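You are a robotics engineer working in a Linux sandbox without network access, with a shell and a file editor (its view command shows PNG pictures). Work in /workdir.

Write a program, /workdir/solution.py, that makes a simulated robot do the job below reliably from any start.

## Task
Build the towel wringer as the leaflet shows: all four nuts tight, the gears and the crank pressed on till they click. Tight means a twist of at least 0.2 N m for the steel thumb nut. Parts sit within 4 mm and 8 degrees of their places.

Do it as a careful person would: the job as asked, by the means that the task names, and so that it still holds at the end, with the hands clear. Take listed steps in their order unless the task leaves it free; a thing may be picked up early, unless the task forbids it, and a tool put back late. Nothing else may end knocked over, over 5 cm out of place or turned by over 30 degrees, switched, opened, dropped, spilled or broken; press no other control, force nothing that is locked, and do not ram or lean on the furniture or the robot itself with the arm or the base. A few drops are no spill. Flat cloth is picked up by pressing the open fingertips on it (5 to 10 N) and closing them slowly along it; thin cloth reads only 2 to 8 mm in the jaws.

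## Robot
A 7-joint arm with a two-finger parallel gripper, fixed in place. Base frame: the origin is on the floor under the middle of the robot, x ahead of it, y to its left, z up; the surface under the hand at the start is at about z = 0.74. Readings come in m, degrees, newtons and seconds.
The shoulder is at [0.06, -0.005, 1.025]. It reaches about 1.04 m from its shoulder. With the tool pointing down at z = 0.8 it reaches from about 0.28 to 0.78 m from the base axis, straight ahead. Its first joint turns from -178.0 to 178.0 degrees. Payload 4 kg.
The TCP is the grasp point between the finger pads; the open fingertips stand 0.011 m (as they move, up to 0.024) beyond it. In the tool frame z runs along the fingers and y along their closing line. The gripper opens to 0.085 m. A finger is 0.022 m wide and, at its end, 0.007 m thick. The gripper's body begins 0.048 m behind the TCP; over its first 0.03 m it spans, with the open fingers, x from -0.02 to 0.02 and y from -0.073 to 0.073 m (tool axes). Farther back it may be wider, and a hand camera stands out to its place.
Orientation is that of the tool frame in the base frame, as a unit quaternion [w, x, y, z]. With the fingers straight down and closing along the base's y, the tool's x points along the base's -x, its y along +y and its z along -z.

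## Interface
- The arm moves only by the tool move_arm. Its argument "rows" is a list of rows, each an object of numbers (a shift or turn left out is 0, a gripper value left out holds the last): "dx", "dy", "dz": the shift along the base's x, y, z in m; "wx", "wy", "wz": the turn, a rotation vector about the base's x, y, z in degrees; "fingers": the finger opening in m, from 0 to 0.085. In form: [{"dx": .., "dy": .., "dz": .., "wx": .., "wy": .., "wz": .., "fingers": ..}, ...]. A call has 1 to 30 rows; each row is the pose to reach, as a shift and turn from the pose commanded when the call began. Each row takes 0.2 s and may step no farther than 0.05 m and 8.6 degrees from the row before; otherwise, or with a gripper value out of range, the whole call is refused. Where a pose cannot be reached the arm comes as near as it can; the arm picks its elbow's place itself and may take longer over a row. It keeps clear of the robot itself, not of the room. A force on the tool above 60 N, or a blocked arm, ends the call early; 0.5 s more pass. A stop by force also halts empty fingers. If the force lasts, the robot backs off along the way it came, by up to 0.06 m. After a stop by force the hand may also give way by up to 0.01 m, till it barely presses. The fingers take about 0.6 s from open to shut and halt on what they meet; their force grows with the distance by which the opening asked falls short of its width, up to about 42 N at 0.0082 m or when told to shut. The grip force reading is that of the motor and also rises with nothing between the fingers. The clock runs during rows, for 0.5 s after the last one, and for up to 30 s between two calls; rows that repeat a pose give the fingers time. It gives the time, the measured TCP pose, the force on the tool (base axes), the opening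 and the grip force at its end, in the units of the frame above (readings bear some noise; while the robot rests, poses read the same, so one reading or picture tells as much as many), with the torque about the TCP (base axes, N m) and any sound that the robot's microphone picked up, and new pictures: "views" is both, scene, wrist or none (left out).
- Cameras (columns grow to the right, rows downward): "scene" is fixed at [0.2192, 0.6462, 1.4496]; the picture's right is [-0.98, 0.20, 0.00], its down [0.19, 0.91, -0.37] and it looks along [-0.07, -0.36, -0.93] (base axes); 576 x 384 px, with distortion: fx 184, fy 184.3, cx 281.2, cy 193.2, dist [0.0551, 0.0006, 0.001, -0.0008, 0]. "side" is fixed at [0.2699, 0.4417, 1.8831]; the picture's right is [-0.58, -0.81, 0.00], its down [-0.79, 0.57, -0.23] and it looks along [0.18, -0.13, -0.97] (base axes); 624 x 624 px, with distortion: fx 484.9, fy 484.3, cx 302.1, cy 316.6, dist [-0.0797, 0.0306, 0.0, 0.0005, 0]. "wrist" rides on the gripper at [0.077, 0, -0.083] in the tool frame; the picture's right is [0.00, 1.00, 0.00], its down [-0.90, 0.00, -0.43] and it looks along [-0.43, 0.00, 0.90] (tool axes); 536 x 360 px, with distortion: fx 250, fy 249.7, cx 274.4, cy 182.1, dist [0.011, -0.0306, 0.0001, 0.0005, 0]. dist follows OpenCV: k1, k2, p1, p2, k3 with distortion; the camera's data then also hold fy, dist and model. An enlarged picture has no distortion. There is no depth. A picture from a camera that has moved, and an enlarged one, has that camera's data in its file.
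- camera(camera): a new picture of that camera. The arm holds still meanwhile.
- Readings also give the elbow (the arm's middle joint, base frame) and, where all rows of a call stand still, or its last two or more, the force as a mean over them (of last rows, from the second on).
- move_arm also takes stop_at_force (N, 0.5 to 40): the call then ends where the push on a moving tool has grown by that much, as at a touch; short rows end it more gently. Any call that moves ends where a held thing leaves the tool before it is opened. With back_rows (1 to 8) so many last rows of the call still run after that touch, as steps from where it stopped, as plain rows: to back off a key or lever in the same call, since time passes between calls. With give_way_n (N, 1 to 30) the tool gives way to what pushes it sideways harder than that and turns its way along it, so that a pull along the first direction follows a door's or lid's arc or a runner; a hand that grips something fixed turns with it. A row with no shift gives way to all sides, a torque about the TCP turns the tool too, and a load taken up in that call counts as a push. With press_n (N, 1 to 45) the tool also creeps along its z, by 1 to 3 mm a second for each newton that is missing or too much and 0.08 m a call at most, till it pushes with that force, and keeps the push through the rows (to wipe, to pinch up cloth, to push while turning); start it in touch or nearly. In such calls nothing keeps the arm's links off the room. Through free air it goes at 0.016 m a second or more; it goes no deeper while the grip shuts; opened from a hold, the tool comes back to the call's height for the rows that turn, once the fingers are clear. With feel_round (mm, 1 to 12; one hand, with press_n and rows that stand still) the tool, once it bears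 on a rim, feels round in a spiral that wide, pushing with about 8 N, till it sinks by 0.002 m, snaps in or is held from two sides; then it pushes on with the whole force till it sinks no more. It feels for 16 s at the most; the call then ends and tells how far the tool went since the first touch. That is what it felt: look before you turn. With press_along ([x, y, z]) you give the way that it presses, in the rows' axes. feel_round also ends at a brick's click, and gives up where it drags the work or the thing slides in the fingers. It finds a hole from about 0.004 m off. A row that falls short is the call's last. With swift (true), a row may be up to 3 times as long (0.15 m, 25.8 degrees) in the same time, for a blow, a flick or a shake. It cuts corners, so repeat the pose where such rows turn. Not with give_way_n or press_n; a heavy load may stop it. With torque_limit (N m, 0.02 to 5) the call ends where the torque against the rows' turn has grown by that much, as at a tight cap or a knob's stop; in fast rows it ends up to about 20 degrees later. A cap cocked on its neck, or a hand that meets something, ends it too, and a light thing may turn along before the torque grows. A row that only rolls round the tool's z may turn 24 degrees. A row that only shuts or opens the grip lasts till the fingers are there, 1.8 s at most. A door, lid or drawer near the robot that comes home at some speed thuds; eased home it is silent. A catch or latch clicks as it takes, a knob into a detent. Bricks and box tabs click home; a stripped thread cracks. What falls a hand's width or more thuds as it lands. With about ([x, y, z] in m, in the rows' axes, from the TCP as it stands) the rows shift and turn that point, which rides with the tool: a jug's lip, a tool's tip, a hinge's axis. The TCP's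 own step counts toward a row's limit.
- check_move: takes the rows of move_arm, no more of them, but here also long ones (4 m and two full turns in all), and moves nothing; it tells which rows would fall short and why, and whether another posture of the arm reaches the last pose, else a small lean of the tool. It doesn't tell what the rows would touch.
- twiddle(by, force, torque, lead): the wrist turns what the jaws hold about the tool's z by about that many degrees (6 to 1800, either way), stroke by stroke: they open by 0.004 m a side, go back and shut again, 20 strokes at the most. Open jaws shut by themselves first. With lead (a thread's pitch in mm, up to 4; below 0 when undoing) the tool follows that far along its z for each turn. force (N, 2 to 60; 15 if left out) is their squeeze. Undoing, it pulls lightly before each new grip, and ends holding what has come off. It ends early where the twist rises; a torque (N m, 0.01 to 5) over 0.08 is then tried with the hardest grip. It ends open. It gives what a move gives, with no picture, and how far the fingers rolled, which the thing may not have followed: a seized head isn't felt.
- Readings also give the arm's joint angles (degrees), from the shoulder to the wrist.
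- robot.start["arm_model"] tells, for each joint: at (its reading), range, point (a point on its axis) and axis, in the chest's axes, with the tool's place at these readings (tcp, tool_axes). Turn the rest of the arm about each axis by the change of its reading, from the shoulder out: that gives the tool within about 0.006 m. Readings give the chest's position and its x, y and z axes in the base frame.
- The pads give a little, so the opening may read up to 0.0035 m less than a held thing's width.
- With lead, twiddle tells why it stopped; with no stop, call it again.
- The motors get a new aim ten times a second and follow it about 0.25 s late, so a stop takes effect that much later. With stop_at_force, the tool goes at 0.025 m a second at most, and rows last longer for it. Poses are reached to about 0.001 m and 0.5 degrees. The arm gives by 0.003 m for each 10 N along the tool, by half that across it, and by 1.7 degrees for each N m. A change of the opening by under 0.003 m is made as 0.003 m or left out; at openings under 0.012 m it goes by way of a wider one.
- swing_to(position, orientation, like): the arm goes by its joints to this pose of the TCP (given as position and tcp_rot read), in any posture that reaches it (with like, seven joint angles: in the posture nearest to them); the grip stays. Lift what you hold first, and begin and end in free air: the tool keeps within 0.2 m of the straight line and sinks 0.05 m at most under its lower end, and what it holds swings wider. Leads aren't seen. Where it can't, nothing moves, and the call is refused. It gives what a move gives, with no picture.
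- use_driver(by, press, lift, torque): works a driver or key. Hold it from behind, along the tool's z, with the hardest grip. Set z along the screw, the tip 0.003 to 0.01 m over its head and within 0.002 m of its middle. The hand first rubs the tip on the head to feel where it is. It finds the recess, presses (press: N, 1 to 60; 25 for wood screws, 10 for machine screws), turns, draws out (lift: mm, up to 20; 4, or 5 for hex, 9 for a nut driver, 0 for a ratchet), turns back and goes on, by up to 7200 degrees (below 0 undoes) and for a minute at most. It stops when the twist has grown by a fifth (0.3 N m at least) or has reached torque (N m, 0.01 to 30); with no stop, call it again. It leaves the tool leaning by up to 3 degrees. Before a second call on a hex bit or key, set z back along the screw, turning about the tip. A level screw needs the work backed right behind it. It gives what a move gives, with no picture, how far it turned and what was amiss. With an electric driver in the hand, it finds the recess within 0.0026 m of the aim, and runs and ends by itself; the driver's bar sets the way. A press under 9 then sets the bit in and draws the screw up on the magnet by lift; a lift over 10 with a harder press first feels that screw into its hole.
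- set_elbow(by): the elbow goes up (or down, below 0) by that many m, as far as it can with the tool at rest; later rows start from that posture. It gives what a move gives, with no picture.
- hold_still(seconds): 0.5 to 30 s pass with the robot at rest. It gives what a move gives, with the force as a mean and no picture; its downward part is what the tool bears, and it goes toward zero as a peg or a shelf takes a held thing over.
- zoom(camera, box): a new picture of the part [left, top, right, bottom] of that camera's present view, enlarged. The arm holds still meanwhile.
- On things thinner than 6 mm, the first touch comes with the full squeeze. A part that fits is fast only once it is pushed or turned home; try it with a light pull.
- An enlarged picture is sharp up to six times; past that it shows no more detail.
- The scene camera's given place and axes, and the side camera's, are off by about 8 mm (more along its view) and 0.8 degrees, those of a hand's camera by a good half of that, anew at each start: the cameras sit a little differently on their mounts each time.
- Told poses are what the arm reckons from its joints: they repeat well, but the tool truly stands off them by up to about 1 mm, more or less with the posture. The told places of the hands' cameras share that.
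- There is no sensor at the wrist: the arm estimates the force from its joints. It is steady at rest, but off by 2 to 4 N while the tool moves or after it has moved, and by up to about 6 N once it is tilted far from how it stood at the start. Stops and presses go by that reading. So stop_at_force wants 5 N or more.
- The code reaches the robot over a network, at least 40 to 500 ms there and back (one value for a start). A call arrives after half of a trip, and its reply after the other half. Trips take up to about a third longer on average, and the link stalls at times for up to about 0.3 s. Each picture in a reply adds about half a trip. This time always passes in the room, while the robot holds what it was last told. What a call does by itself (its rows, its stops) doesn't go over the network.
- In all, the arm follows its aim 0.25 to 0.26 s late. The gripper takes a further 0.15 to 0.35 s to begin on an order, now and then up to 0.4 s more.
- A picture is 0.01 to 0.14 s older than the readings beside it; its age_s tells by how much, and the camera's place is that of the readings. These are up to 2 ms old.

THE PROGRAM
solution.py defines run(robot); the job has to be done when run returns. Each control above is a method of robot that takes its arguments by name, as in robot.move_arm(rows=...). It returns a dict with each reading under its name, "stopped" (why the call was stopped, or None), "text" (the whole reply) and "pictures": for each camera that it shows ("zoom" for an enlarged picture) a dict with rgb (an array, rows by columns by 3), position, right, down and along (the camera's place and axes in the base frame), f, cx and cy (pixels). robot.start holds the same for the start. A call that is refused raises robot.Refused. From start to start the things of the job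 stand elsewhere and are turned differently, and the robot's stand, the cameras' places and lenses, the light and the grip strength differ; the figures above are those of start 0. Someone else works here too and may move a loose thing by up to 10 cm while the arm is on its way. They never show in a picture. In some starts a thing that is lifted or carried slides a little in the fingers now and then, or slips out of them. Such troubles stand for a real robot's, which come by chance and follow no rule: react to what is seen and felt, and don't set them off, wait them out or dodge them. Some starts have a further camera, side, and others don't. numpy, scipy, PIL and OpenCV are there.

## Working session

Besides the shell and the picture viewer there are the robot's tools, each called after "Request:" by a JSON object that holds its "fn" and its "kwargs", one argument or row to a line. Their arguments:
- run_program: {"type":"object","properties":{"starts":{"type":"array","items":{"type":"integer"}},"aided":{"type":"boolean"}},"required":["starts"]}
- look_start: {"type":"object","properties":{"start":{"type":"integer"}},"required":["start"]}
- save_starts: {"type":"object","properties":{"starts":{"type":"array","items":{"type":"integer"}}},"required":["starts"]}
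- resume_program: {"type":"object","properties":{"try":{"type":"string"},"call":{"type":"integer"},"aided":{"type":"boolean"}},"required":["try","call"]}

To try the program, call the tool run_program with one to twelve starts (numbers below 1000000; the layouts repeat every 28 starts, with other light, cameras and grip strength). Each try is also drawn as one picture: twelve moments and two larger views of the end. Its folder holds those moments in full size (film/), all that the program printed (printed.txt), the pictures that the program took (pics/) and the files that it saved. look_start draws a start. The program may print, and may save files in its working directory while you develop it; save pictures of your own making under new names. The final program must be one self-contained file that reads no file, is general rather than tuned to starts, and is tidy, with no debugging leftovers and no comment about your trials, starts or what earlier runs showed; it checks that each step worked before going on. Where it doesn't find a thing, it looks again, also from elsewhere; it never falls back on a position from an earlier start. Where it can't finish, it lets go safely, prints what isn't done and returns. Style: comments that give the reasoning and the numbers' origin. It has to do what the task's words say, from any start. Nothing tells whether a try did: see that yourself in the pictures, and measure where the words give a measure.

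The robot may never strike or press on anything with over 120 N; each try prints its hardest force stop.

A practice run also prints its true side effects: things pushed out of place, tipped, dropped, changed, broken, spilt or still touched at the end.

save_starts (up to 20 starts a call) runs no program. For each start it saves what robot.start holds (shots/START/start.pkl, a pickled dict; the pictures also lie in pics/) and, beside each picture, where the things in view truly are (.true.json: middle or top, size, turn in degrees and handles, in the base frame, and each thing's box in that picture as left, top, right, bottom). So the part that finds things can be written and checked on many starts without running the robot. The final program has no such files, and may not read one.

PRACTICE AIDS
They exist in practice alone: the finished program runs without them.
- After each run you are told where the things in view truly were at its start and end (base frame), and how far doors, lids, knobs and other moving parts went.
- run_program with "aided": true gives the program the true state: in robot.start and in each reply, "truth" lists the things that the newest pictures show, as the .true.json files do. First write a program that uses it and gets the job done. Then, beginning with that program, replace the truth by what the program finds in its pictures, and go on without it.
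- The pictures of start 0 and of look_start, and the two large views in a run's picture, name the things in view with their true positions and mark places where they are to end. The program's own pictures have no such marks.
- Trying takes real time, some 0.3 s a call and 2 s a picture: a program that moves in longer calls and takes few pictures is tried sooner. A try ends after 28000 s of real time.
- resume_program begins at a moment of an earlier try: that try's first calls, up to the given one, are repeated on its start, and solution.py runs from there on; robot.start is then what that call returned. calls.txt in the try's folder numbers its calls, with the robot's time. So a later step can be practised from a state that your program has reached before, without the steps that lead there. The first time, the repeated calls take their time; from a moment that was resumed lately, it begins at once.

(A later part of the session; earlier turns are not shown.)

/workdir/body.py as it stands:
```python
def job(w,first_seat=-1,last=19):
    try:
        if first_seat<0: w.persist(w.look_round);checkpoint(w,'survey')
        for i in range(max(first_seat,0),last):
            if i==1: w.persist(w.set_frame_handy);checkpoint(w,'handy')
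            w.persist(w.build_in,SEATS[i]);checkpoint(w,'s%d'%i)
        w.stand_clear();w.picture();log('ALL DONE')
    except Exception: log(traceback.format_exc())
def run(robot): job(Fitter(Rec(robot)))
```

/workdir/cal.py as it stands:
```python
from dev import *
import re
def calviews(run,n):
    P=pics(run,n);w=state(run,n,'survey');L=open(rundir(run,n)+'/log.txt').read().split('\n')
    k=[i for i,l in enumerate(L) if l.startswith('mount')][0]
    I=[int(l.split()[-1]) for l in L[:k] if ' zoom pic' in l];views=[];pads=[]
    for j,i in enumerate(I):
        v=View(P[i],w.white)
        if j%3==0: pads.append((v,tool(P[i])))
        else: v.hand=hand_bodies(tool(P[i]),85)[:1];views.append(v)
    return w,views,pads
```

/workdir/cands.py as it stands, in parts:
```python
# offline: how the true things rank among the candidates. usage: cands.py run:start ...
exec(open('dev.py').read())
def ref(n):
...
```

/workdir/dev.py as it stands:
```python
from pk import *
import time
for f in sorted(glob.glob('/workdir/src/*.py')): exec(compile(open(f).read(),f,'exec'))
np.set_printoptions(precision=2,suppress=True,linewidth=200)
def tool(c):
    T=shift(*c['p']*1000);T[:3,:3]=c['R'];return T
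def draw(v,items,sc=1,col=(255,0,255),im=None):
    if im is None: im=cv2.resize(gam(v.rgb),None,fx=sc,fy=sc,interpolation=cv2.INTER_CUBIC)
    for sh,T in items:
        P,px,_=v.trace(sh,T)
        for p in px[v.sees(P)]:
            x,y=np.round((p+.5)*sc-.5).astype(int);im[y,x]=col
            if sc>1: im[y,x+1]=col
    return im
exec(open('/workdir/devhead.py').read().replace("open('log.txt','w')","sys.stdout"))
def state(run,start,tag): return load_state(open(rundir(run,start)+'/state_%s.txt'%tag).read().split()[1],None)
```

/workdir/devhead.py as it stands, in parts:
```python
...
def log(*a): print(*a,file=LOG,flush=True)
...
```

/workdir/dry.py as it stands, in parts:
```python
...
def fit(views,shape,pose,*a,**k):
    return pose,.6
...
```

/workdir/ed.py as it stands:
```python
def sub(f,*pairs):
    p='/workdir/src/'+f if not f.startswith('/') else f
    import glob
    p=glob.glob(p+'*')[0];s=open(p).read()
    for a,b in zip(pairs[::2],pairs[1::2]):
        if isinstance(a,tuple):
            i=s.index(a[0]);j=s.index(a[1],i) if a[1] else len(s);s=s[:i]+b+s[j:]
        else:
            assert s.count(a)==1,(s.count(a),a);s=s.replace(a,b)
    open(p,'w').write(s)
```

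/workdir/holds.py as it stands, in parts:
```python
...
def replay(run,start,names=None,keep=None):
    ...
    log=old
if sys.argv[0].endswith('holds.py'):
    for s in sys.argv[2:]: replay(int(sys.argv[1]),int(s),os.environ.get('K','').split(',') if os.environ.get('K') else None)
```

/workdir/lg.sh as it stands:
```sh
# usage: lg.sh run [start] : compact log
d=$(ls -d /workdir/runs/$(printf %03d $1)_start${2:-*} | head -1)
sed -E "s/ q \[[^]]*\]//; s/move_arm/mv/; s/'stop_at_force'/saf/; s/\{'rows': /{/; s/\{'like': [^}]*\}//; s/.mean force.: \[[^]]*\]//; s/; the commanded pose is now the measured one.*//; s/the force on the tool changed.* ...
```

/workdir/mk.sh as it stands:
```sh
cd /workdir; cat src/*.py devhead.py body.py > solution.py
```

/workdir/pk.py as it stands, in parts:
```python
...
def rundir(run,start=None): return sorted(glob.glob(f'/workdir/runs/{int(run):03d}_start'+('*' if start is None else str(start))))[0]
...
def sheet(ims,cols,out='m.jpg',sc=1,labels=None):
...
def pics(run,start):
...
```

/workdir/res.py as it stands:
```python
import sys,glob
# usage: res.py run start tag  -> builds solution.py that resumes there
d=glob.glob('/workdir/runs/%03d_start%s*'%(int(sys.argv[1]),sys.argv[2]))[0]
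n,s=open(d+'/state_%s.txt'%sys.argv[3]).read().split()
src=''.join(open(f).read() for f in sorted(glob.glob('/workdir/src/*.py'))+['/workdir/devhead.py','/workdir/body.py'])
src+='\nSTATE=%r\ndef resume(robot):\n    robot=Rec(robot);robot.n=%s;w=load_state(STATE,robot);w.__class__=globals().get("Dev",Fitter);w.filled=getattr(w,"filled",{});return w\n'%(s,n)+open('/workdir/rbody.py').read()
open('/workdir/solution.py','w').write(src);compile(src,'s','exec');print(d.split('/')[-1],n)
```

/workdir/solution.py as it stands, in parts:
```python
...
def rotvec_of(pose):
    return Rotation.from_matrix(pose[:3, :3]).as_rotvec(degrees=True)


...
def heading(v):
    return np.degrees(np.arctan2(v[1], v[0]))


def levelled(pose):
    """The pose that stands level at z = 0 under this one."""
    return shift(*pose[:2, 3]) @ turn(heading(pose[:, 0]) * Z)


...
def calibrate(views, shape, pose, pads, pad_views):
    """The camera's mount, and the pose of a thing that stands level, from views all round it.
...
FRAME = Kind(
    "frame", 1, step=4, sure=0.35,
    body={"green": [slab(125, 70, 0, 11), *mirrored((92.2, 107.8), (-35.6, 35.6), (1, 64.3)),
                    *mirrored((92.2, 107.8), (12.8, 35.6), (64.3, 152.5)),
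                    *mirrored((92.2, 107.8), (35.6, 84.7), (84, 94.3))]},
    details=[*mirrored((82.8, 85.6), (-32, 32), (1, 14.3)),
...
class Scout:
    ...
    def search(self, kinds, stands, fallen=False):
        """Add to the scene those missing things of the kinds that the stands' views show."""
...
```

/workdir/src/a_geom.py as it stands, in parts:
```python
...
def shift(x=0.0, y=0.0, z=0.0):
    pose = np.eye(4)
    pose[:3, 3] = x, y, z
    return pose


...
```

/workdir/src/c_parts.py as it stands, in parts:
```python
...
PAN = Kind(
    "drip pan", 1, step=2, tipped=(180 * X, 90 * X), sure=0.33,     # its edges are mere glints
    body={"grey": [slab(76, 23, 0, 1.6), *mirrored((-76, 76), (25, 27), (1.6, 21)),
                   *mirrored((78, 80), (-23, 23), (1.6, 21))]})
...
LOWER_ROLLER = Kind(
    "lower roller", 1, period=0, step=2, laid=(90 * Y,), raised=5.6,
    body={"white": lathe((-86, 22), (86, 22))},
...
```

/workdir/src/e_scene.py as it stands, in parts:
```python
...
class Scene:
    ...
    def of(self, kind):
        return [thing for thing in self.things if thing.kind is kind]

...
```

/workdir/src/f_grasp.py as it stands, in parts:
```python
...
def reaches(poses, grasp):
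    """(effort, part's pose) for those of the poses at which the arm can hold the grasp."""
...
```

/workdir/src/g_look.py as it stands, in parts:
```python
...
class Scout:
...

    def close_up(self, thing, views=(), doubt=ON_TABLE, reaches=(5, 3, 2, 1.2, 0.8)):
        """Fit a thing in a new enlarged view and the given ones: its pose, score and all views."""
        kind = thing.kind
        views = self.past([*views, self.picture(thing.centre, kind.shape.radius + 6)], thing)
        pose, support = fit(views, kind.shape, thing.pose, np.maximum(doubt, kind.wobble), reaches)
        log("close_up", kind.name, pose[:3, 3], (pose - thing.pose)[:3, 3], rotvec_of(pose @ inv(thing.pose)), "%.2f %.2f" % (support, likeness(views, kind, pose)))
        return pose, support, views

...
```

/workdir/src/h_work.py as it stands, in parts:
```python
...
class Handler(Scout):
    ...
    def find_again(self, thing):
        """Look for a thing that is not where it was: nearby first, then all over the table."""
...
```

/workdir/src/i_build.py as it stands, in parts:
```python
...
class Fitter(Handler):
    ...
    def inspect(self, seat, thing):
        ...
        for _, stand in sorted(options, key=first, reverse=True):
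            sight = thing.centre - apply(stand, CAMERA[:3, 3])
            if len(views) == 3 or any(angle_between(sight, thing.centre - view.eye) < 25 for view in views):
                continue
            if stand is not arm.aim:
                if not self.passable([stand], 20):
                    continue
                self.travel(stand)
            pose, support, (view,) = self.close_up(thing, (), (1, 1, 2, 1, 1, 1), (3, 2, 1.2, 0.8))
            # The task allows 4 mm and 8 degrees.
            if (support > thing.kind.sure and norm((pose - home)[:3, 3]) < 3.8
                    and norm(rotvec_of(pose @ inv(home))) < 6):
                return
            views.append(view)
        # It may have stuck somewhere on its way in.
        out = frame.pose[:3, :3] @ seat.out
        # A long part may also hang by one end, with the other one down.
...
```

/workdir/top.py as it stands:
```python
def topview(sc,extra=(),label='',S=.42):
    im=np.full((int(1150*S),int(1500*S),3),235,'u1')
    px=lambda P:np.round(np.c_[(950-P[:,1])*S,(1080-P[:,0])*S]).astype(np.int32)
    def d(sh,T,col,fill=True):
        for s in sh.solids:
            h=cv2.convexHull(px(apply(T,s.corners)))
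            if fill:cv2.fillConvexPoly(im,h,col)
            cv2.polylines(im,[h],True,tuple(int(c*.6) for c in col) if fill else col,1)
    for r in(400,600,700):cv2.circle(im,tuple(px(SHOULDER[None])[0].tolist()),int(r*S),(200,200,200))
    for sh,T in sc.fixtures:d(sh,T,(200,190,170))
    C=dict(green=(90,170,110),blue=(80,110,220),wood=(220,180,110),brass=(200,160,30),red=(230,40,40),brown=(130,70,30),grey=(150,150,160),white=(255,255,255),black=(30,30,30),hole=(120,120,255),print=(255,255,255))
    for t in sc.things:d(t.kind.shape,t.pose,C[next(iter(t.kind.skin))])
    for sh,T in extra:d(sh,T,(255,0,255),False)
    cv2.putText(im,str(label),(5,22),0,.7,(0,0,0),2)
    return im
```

```bash
cd /workdir && grep -h -A12 '^take lower' runs/032_start{52,57,60,63}/log.txt | grep -E '^(take|close_up|gripped)' | sed -E 's/ +/ /g'; cat > t.py <<'E'
exec(open('holds.py').read())
for n in (52,57,60,63):
    P=pics(32,n)
    for c in P:
        t=[t for t in c['truth'] or [] if 'lower' in t['name']]
        if t: print(n,t[0]);break
keep=[];replay(32,63,['lower roller'],keep)
k2=[];replay(32,60,['lower roller'],k2)
sheet([draw(v,[(k.shape,T)]) for c,vs,k,T in (keep[0],keep[1],k2[1]) for v in vs],2)
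E
python t.py
```

```text
take lower roller 3.1 [396.95 558.36 767.64] [-15.03 0. 3. ] [1. 0. 0.] 14.0 0
close_up lower roller [399.42 573.39 767.64] [0.23 0.19 0. ] [-0. 0. -0.] 0.74 0.79
close_up lower roller [399.84 575.17 767.64] [0.42 1.78 0. ] [ 0. -0. 0.04] 0.55 0.60
take lower roller 3.0 [435.78 471.27 767.69] [-15.03 0. 3. ] [1. 0. 0.] 14.0 0
close_up lower roller [435.44 487.53 767.69] [0.12 1.27 0. ] [-0. -0. 0.] 0.66 0.79
close_up lower roller [435.4 487.7 767.69] [-0.03 0.17 0. ] [-0. -0. 0.] 0.60 0.56
gripped lower roller 43.7 [ 0.17 0.27 -0.12]
take lower roller 3.0 [684.8 89.52 767.43] [-15.03 0. 3. ] [1. 0. 0.] 14.0 0
close_up lower roller [695.58 99.71 767.43] [ 0.19 -0.45 -0. ] [-0. 0. -0.02] 0.74 0.77
close_up lower roller [695.69 99.85 767.43] [0.11 0.15 0. ] [-0. 0. 0.02] 0.67 0.57
gripped lower roller 44.1 [ 0.28 -0.39 0.34]
take lower roller 3.0 [430.15 486.48 767.89] [-15.03 0. 3. ] [1. 0. 0.] 14.0 0
close_up lower roller [430.36 501.47 767.89] [ 0.14 -0.01 0. ] [-0. 0. -0.04] 0.68 0.75
close_up lower roller [430.4 503.34 767.89] [0.05 1.87 0. ] [ 0. -0. 0.06] 0.52 0.60
52 {'name': 'lower roller', 'centre': [0.397, 0.559, 0.768], 'size': [0.044, 0.044, 0.258], 'yaw': 173.0, 'tilt': 90, 'foot_top_z': [0.745, 0.79]}
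57 {'name': 'lower roller', 'centre': [0.436, 0.471, 0.768], 'size': [0.044, 0.044, 0.258], 'yaw': -177.0, 'tilt': 90, 'foot_top_z': [0.745, 0.79]}
60 {'name': 'lower roller', 'centre': [0.685, 0.089, 0.768], 'size': [0.044, 0.044, 0.258], 'yaw': 136.0, 'tilt': 90, 'foot_top_z': [0.745, 0.79]}
63 {'name': 'lower roller', 'centre': [0.43, 0.487, 0.768], 'size': [0.044, 0.044, 0.258], 'yaw': -179.0, 'tilt': 90, 'foot_top_z': [0.745, 0.79]}
63 210 lower rol [-0.3 -0.4 -0. ] [-0.   0.4 -0. ] 0.63 [-1.5 -0.3  1.4] [ 0.   2.3 -0.1] 0.57  err [-0.2  1.9 -0.1] span 0 0.8s
63 216 lower rol [ 0.5 -0.3  0. ] [0.  0.9 0.2] 0.58 [-1.2 -0.3 -0. ] [0.  1.3 0.2] 0.74 SLID err [ 0.8 -0.1 -0.2] span 2 0.8s
63 219 lower rol [0.7 0.1 0. ] [ 0.  -0.1  0.1] 0.68 [ 0.3  0.6 -0. ] [ 0.  -2.5  0.1] 0.57  err [ 0.   0.3 -0.7] span -6 0.8s
60 214 lower rol [ 0.2 -0.1 -0. ] [-0.   0.1 -0.2] 0.68 [ 0.7  0.6 -0.3] [-0.  -8.1  0.5] 0.27  err [-0.2  0.3 -0.2] span -2 0.7s
60 220 lower rol [ 0.2 -0.2 -0. ] [-0.   0.3 -0.2] 0.82 [0.3 0.1 0.5] [-0.  -1.6  0.1] 0.65  err [ 0.1  0.1 -0.9] span -3 0.8s
60 223 lower rol [-0.  0. -0.] [-0.   0.2 -0.2] 0.83 [0.  0.3 0.2] [-0.  -1.4 -0. ] 0.69  err [-0.  -0.1 -0.5] span -3 0.8s
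```

View /workdir/m.jpg

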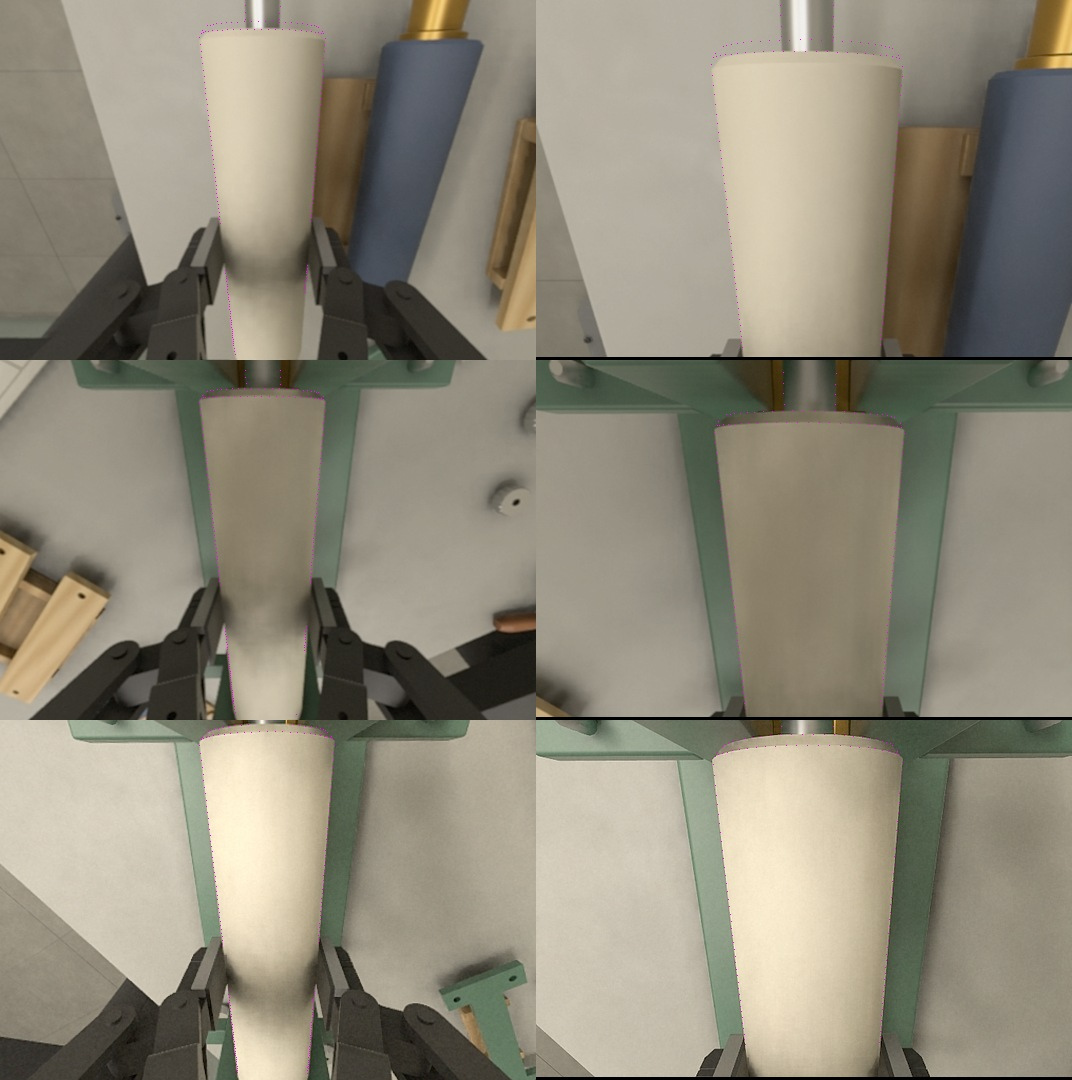

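```bash
cd /workdir && python - <<'E'
from ed import *
sub('g_','''        pose, support = fit(views, kind.shape, thing.pose, np.maximum(doubt, kind.wobble), reaches)
''','''        # A wide search can take a chamfer's one edge for its other, so it has to do clearly better.
        narrow, wide = (fit(views, kind.shape, thing.pose, np.maximum(doubt, kind.wobble), some)
                        for some in (reaches[-2:], reaches))
        pose, support = wide if wide[1] > narrow[1] + 0.04 else narrow
''','reaches=(5, 3, 2, 1.2, 0.8)):','reaches=(5, 3, 2, 1.2, 0.8, 0.8)):','reaches[-2:]','reaches[-3:]')
sub('i_','(1, 1, 2, 1, 1, 1), (3, 2, 1.2, 0.8))','(1, 1, 2, 1, 1, 1), (3, 2, 1.2, 0.8, 0.8))')
E
cat dry.sh; (python dry.py 1 4 > d1.txt & python dry.py 10 15 > d2.txt; wait; cat d1.txt d2.txt)
```

```text
cd /workdir; export OMP_NUM_THREADS=1 OPENBLAS_NUM_THREADS=1
L=${*:-$(seq 0 27)}
echo $L | tr ' ' '\n' | xargs -P 2 -I{} sh -c 'python dry.py {} > dry/{}.out 2>&1'
for n in $L; do cat dry/$n.out; done
#### start 1 calls 556 pics 161 cpu 51 stopovers 1 vias 0 True
  after s0 slide [-33.92   1.21   0.  ] [ 0.  0. 15.] []
#### start 4 calls 604 pics 171 cpu 63 stopovers 3 vias 0 True
  after s0 slide [-101.17  -16.89    0.  ] [  0.   0. -10.] ['thumb nut']
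#### start 10 calls 581 pics 165 cpu 73 stopovers 1 vias 0 True
  after s0 slide [ -8.21 -81.83   0.  ] [ 0.  0. 55.] ['thumb nut']
#### start 15 calls 522 pics 144 cpu 51 stopovers 0 vias 0 True
```

```bash
cd /workdir && cat > rbody.py <<'E'
def run(robot):
    w=resume(robot);w.arm.reply=robot.start;w.arm.aim=w.arm.pose
    t=w.scene.of(PAN)[0];t.pose=shift(*w.arm.pose[:3,3])
    try: w.find_again(t)
    except Exception: log(traceback.format_exc())
    job(w,0,1)
E
python res.py 32 54 survey
```

```text
032_start54 80
```

Request:
{"fn": "resume_program", "kwargs": {
  "try": "032_start54",
  "call": 101,
  "aided": true
}}

```text
start 54: the program ran to its end; ended at 442 s after 67 calls; force stops 0; side effects: none; picture: runs/033_start54/film.png
truly, at the start (base frame, m): wringer frame middle [0.503, 0.093, 0.841], turned -92.0 degrees; drip pan middle [0.352, 0.093, 0.751], turned -87.0 degrees; bearing block middle [0.546, -0.446, 0.753], turned -106.0 degrees; pressure saddle middle [0.331, -0.244, 0.752], turned -72.0 degrees; coil spring middle [0.485, -0.069, 0.753], turned 155.0 degrees; bearing block middle [0.412, -0.097, 0.753], turned 33.0 degrees; pressure saddle middle [0.475, -0.403, 0.752], turned -67.0 degrees; coil spring middle [0.307, -0.387, 0.753], turned -80.0 degrees; lower roller middle [0.35, 0.385, 0.768], turned 161.0 degrees; upper roller middle [0.429, 0.367, 0.768], turned 160.0 degrees; feed board middle [0.537, 0.37, 0.762], turned -90.0 degrees; feed board middle [0.613, 0.37, 0.762], turned -90.0 degrees; bridge middle [0.645, -0.269, 0.762], turned -94.0 degrees; steel thumb nut middle [0.555, -0.139, 0.747], turned 75.0 degrees; steel thumb nut middle [0.459, -0.187, 0.747], turned 35.0 degrees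; steel thumb nut middle [0.315, -0.045, 0.747], turned 164.0 degrees
truly, at the end (base frame, m): wringer frame middle [0.503, 0.093, 0.841], turned -92.0 degrees; drip pan middle [0.503, 0.093, 0.763], turned -92.0 degrees; bearing block middle [0.546, -0.446, 0.753], turned -106.0 degrees; pressure saddle middle [0.331, -0.244, 0.752], turned -72.0 degrees; coil spring middle [0.485, -0.069, 0.753], turned 155.0 degrees; bearing block middle [0.412, -0.097, 0.753], turned 33.0 degrees; pressure saddle middle [0.475, -0.403, 0.752], turned -67.0 degrees; coil spring middle [0.307, -0.387, 0.753], turned -80.0 degrees; lower roller middle [0.35, 0.385, 0.768], turned 161.0 degrees; upper roller middle [0.429, 0.367, 0.768], turned 160.0 degrees; feed board middle [0.537, 0.37, 0.762], turned -90.0 degrees; feed board middle [0.613, 0.37, 0.762], turned -90.0 degrees; bridge middle [0.645, -0.269, 0.762], turned -94.0 degrees; steel thumb nut middle [0.555, -0.139, 0.747], turned 75.0 degrees; steel thumb nut middle [0.459, -0.187, 0.747], turned 35.0 degrees; steel thumb nut middle [0.315, -0.045, 0.747], turned 164.0 degrees
```

```bash
cd /workdir && W=150 sh lg.sh 33 54 | grep -v '^ #' | tail -42
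```

```text
close_up drip pan [570.54 135.47 766.81] [ 0. 0.16 -0. ] [ 0. -0. 0.] 0.24 0.65
lie [0.24 0.19 0.16 0.07 0.07 0.07 0.07 0.07] 0.1927727531912014 [ 0. 1. 0. 766.81]
candidate drip pan 0.33 [254.74 148.15 750.31]
close_up drip pan [255.3 147.92 760.81] [ 0.56 -0.23 0. ] [-0. 0. -0.06] 0.13 0.93
candidate drip pan 0.33 [254.63 148.37 750.31]
close_up drip pan [255.31 148.49 760.81] [ 0.68 0.11 -0. ] [ 0. 0. -0.13] 0.12 0.92
candidate drip pan 0.32 [258.58 236.02 766.81]
close_up drip pan [268.68 235.13 766.81] [-0.4 -0.83 -0. ] [0. 0. 0.26] 0.30 0.99
close_up drip pan [268.68 235.15 766.81] [-0. 0.02 0. ] [-0. 0. -0.02] 0.22 0.99
candidate drip pan 0.30 [196.46 207.87 766.81]
close_up drip pan [197.54 219.08 766.81] [ 1.03 0.71 -0. ] [-0. 0. 0.94] 0.23 0.87
close_up drip pan [197.62 218.92 766.81] [ 0.09 -0.16 -0. ] [-0. -0. -0.14] 0.18 0.85
candidate drip pan 0.25 [586.98 74.2 766.81]
close_up drip pan [574.28 74.77 766.81] [-2.21 0.78 0. ] [ 0. -0. -3.4] 0.38 0.91
close_up drip pan [574.34 75.43 766.81] [0.07 0.66 0. ] [ 0. 0. -0.02] 0.33 0.95
lie [0.28 0.28 0.24 0.18 0.18 0.15 0.07 0.06] 0.2751374911074729 [ 0. 1. -0. 766.81]
candidate drip pan 0.21 [132.17 226.43 766.81]
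close_up drip pan [130.96 237.7 766.81] [-1.1 0.78 0. ] [-0. -0. -0.54] 0.17 0.97
candidate drip pan 0.51 [470.14 95.1 765.22]
close_up drip pan [470.66 96.09 755.95] [-0.98 1.29 1.11] [ 0.12 -2.03 0.01] 0.63 0.91
close_up drip pan [471.63 96.26 758.05] [0.97 0.16 2.1 ] [ 1.06 -0.99 -0.25] 0.58 0.92
lie [0.53 0.52 0.52 0.21 0.16 0.12 0.11 0.11] 0.5276467177551194 [ 0. -0.2 0.98 758.05]
take drip pan 3.6 [469.58 96.34 768.35] [ 8.74 0. 28.21] [ 0.34 0. -0.94] 14.0 0
route 1 345.6870007881737
close_up drip pan [471.4 96.84 758.05] [-0.23 0.58 0. ] [ 0. -0. 0.03] 0.54 0.99
feel [ 5.81 -12.23 -32.28] left -0.2
close_up drip pan [471.42 97.18 758.05] [0.02 0.35 0. ] [-0. -0. -0.05] 0.55 0.97
gripped drip pan 55.1 [-0.24 -0.2 -0.07]
feel [0. 0. 8.] left -0.2
hold [ 0. -0.3 -0. ] [-0.1 -0.1 -0.2] 0.54 [-0.1 -0.1 -0. ] [-0. 1.4 0. ] 0.50 
route 1 219.99999999999977
hold [-0.2 -0.6 0.1] [-0.1 -0.4 -0.1] 0.45 [ 0.3 -0.4 0. ] [ 0. -2.2 0.1] 0.46 
frame [-0.57 0.25] [-0.08] 0.63 132
hold [ 0.2 0. -0.1] [-0. -0.1 0.1] 0.40 [ 1.1 -0.3 1.2] [-0. -2. -0.1] 0.45 
frame [-0.06 0.26] [-0.07] 0.68 125
feel [-0. -0. -2.31] left -0.3
feel [-0. -0. -4.81] left 2.7
slid to 1.6 of -1.5
close_up drip pan [502.5 91.91 753.98] [ 0.18 -0.17 2.16] [ 0.21 -1.01 0.14] 0.52 0.96
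== checkpoint s0 call 144 real 232
route 1 100.00000000000023
ALL DONE
```

```bash
cd /workdir && sh mk.sh && python -c "compile(open('solution.py').read(),'s','exec')" && cat > t.py <<'E'
exec(open('cal.py').read().replace('from dev import *',"exec(open('dev.py').read())"))
for run,n in [(32,66),(32,71),(31,30)]:
    w,views,pads=calviews(run,n)
    L=open(rundir(run,n)+'/log.txt').read().split('\n');Q=[]
    for l in L:
        if l.startswith('mount'):break
        m=re.search(r' q (\[[^]]*\])',l)
        if m:q=np.array(eval(m[1]),float)
        if ' zoom pic' in l:Q.append(q)
    Q=[q for j,q in enumerate(Q) if j%3];t0=time.time()
    m,p,o=calibrate(shift(4,-3,740)@levelled(w.scene.frame.pose),list(zip(views,Q)),pads)
    print(m[:3,3],rotvec_of(m),p[:3,3],heading(p[:,0]),o,fit(views,FRAME.shape,p,(1,)*6,())[1],time.time()-t0)
E
python t.py
```

```text
[-0.54 -7.54 -4.62] [-0.33 -0.51  0.61] [585.35 280.86 739.92] 179.1860477175416 [-0.   -0.1   0.16 -0.05 -0.12  0.04  0.07] 0.5104445949091773 7.043064832687378
[-0.86  1.75 -6.96] [0.62 0.12 0.71] [345.43 431.05 740.51] 135.20604160374046 [-0.   -0.07 -0.01 -0.01 -0.04 -0.05 -0.03] 0.6078138505369429 7.126611948013306
[0.71 0.64 1.56] [-0.44  0.07 -0.03] [300.56 554.81 740.27] 134.78642100844255 [-0.    0.07 -0.06 -0.09 -0.05 -0.02  0.03] 0.5819033163811478 7.146773338317871
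```

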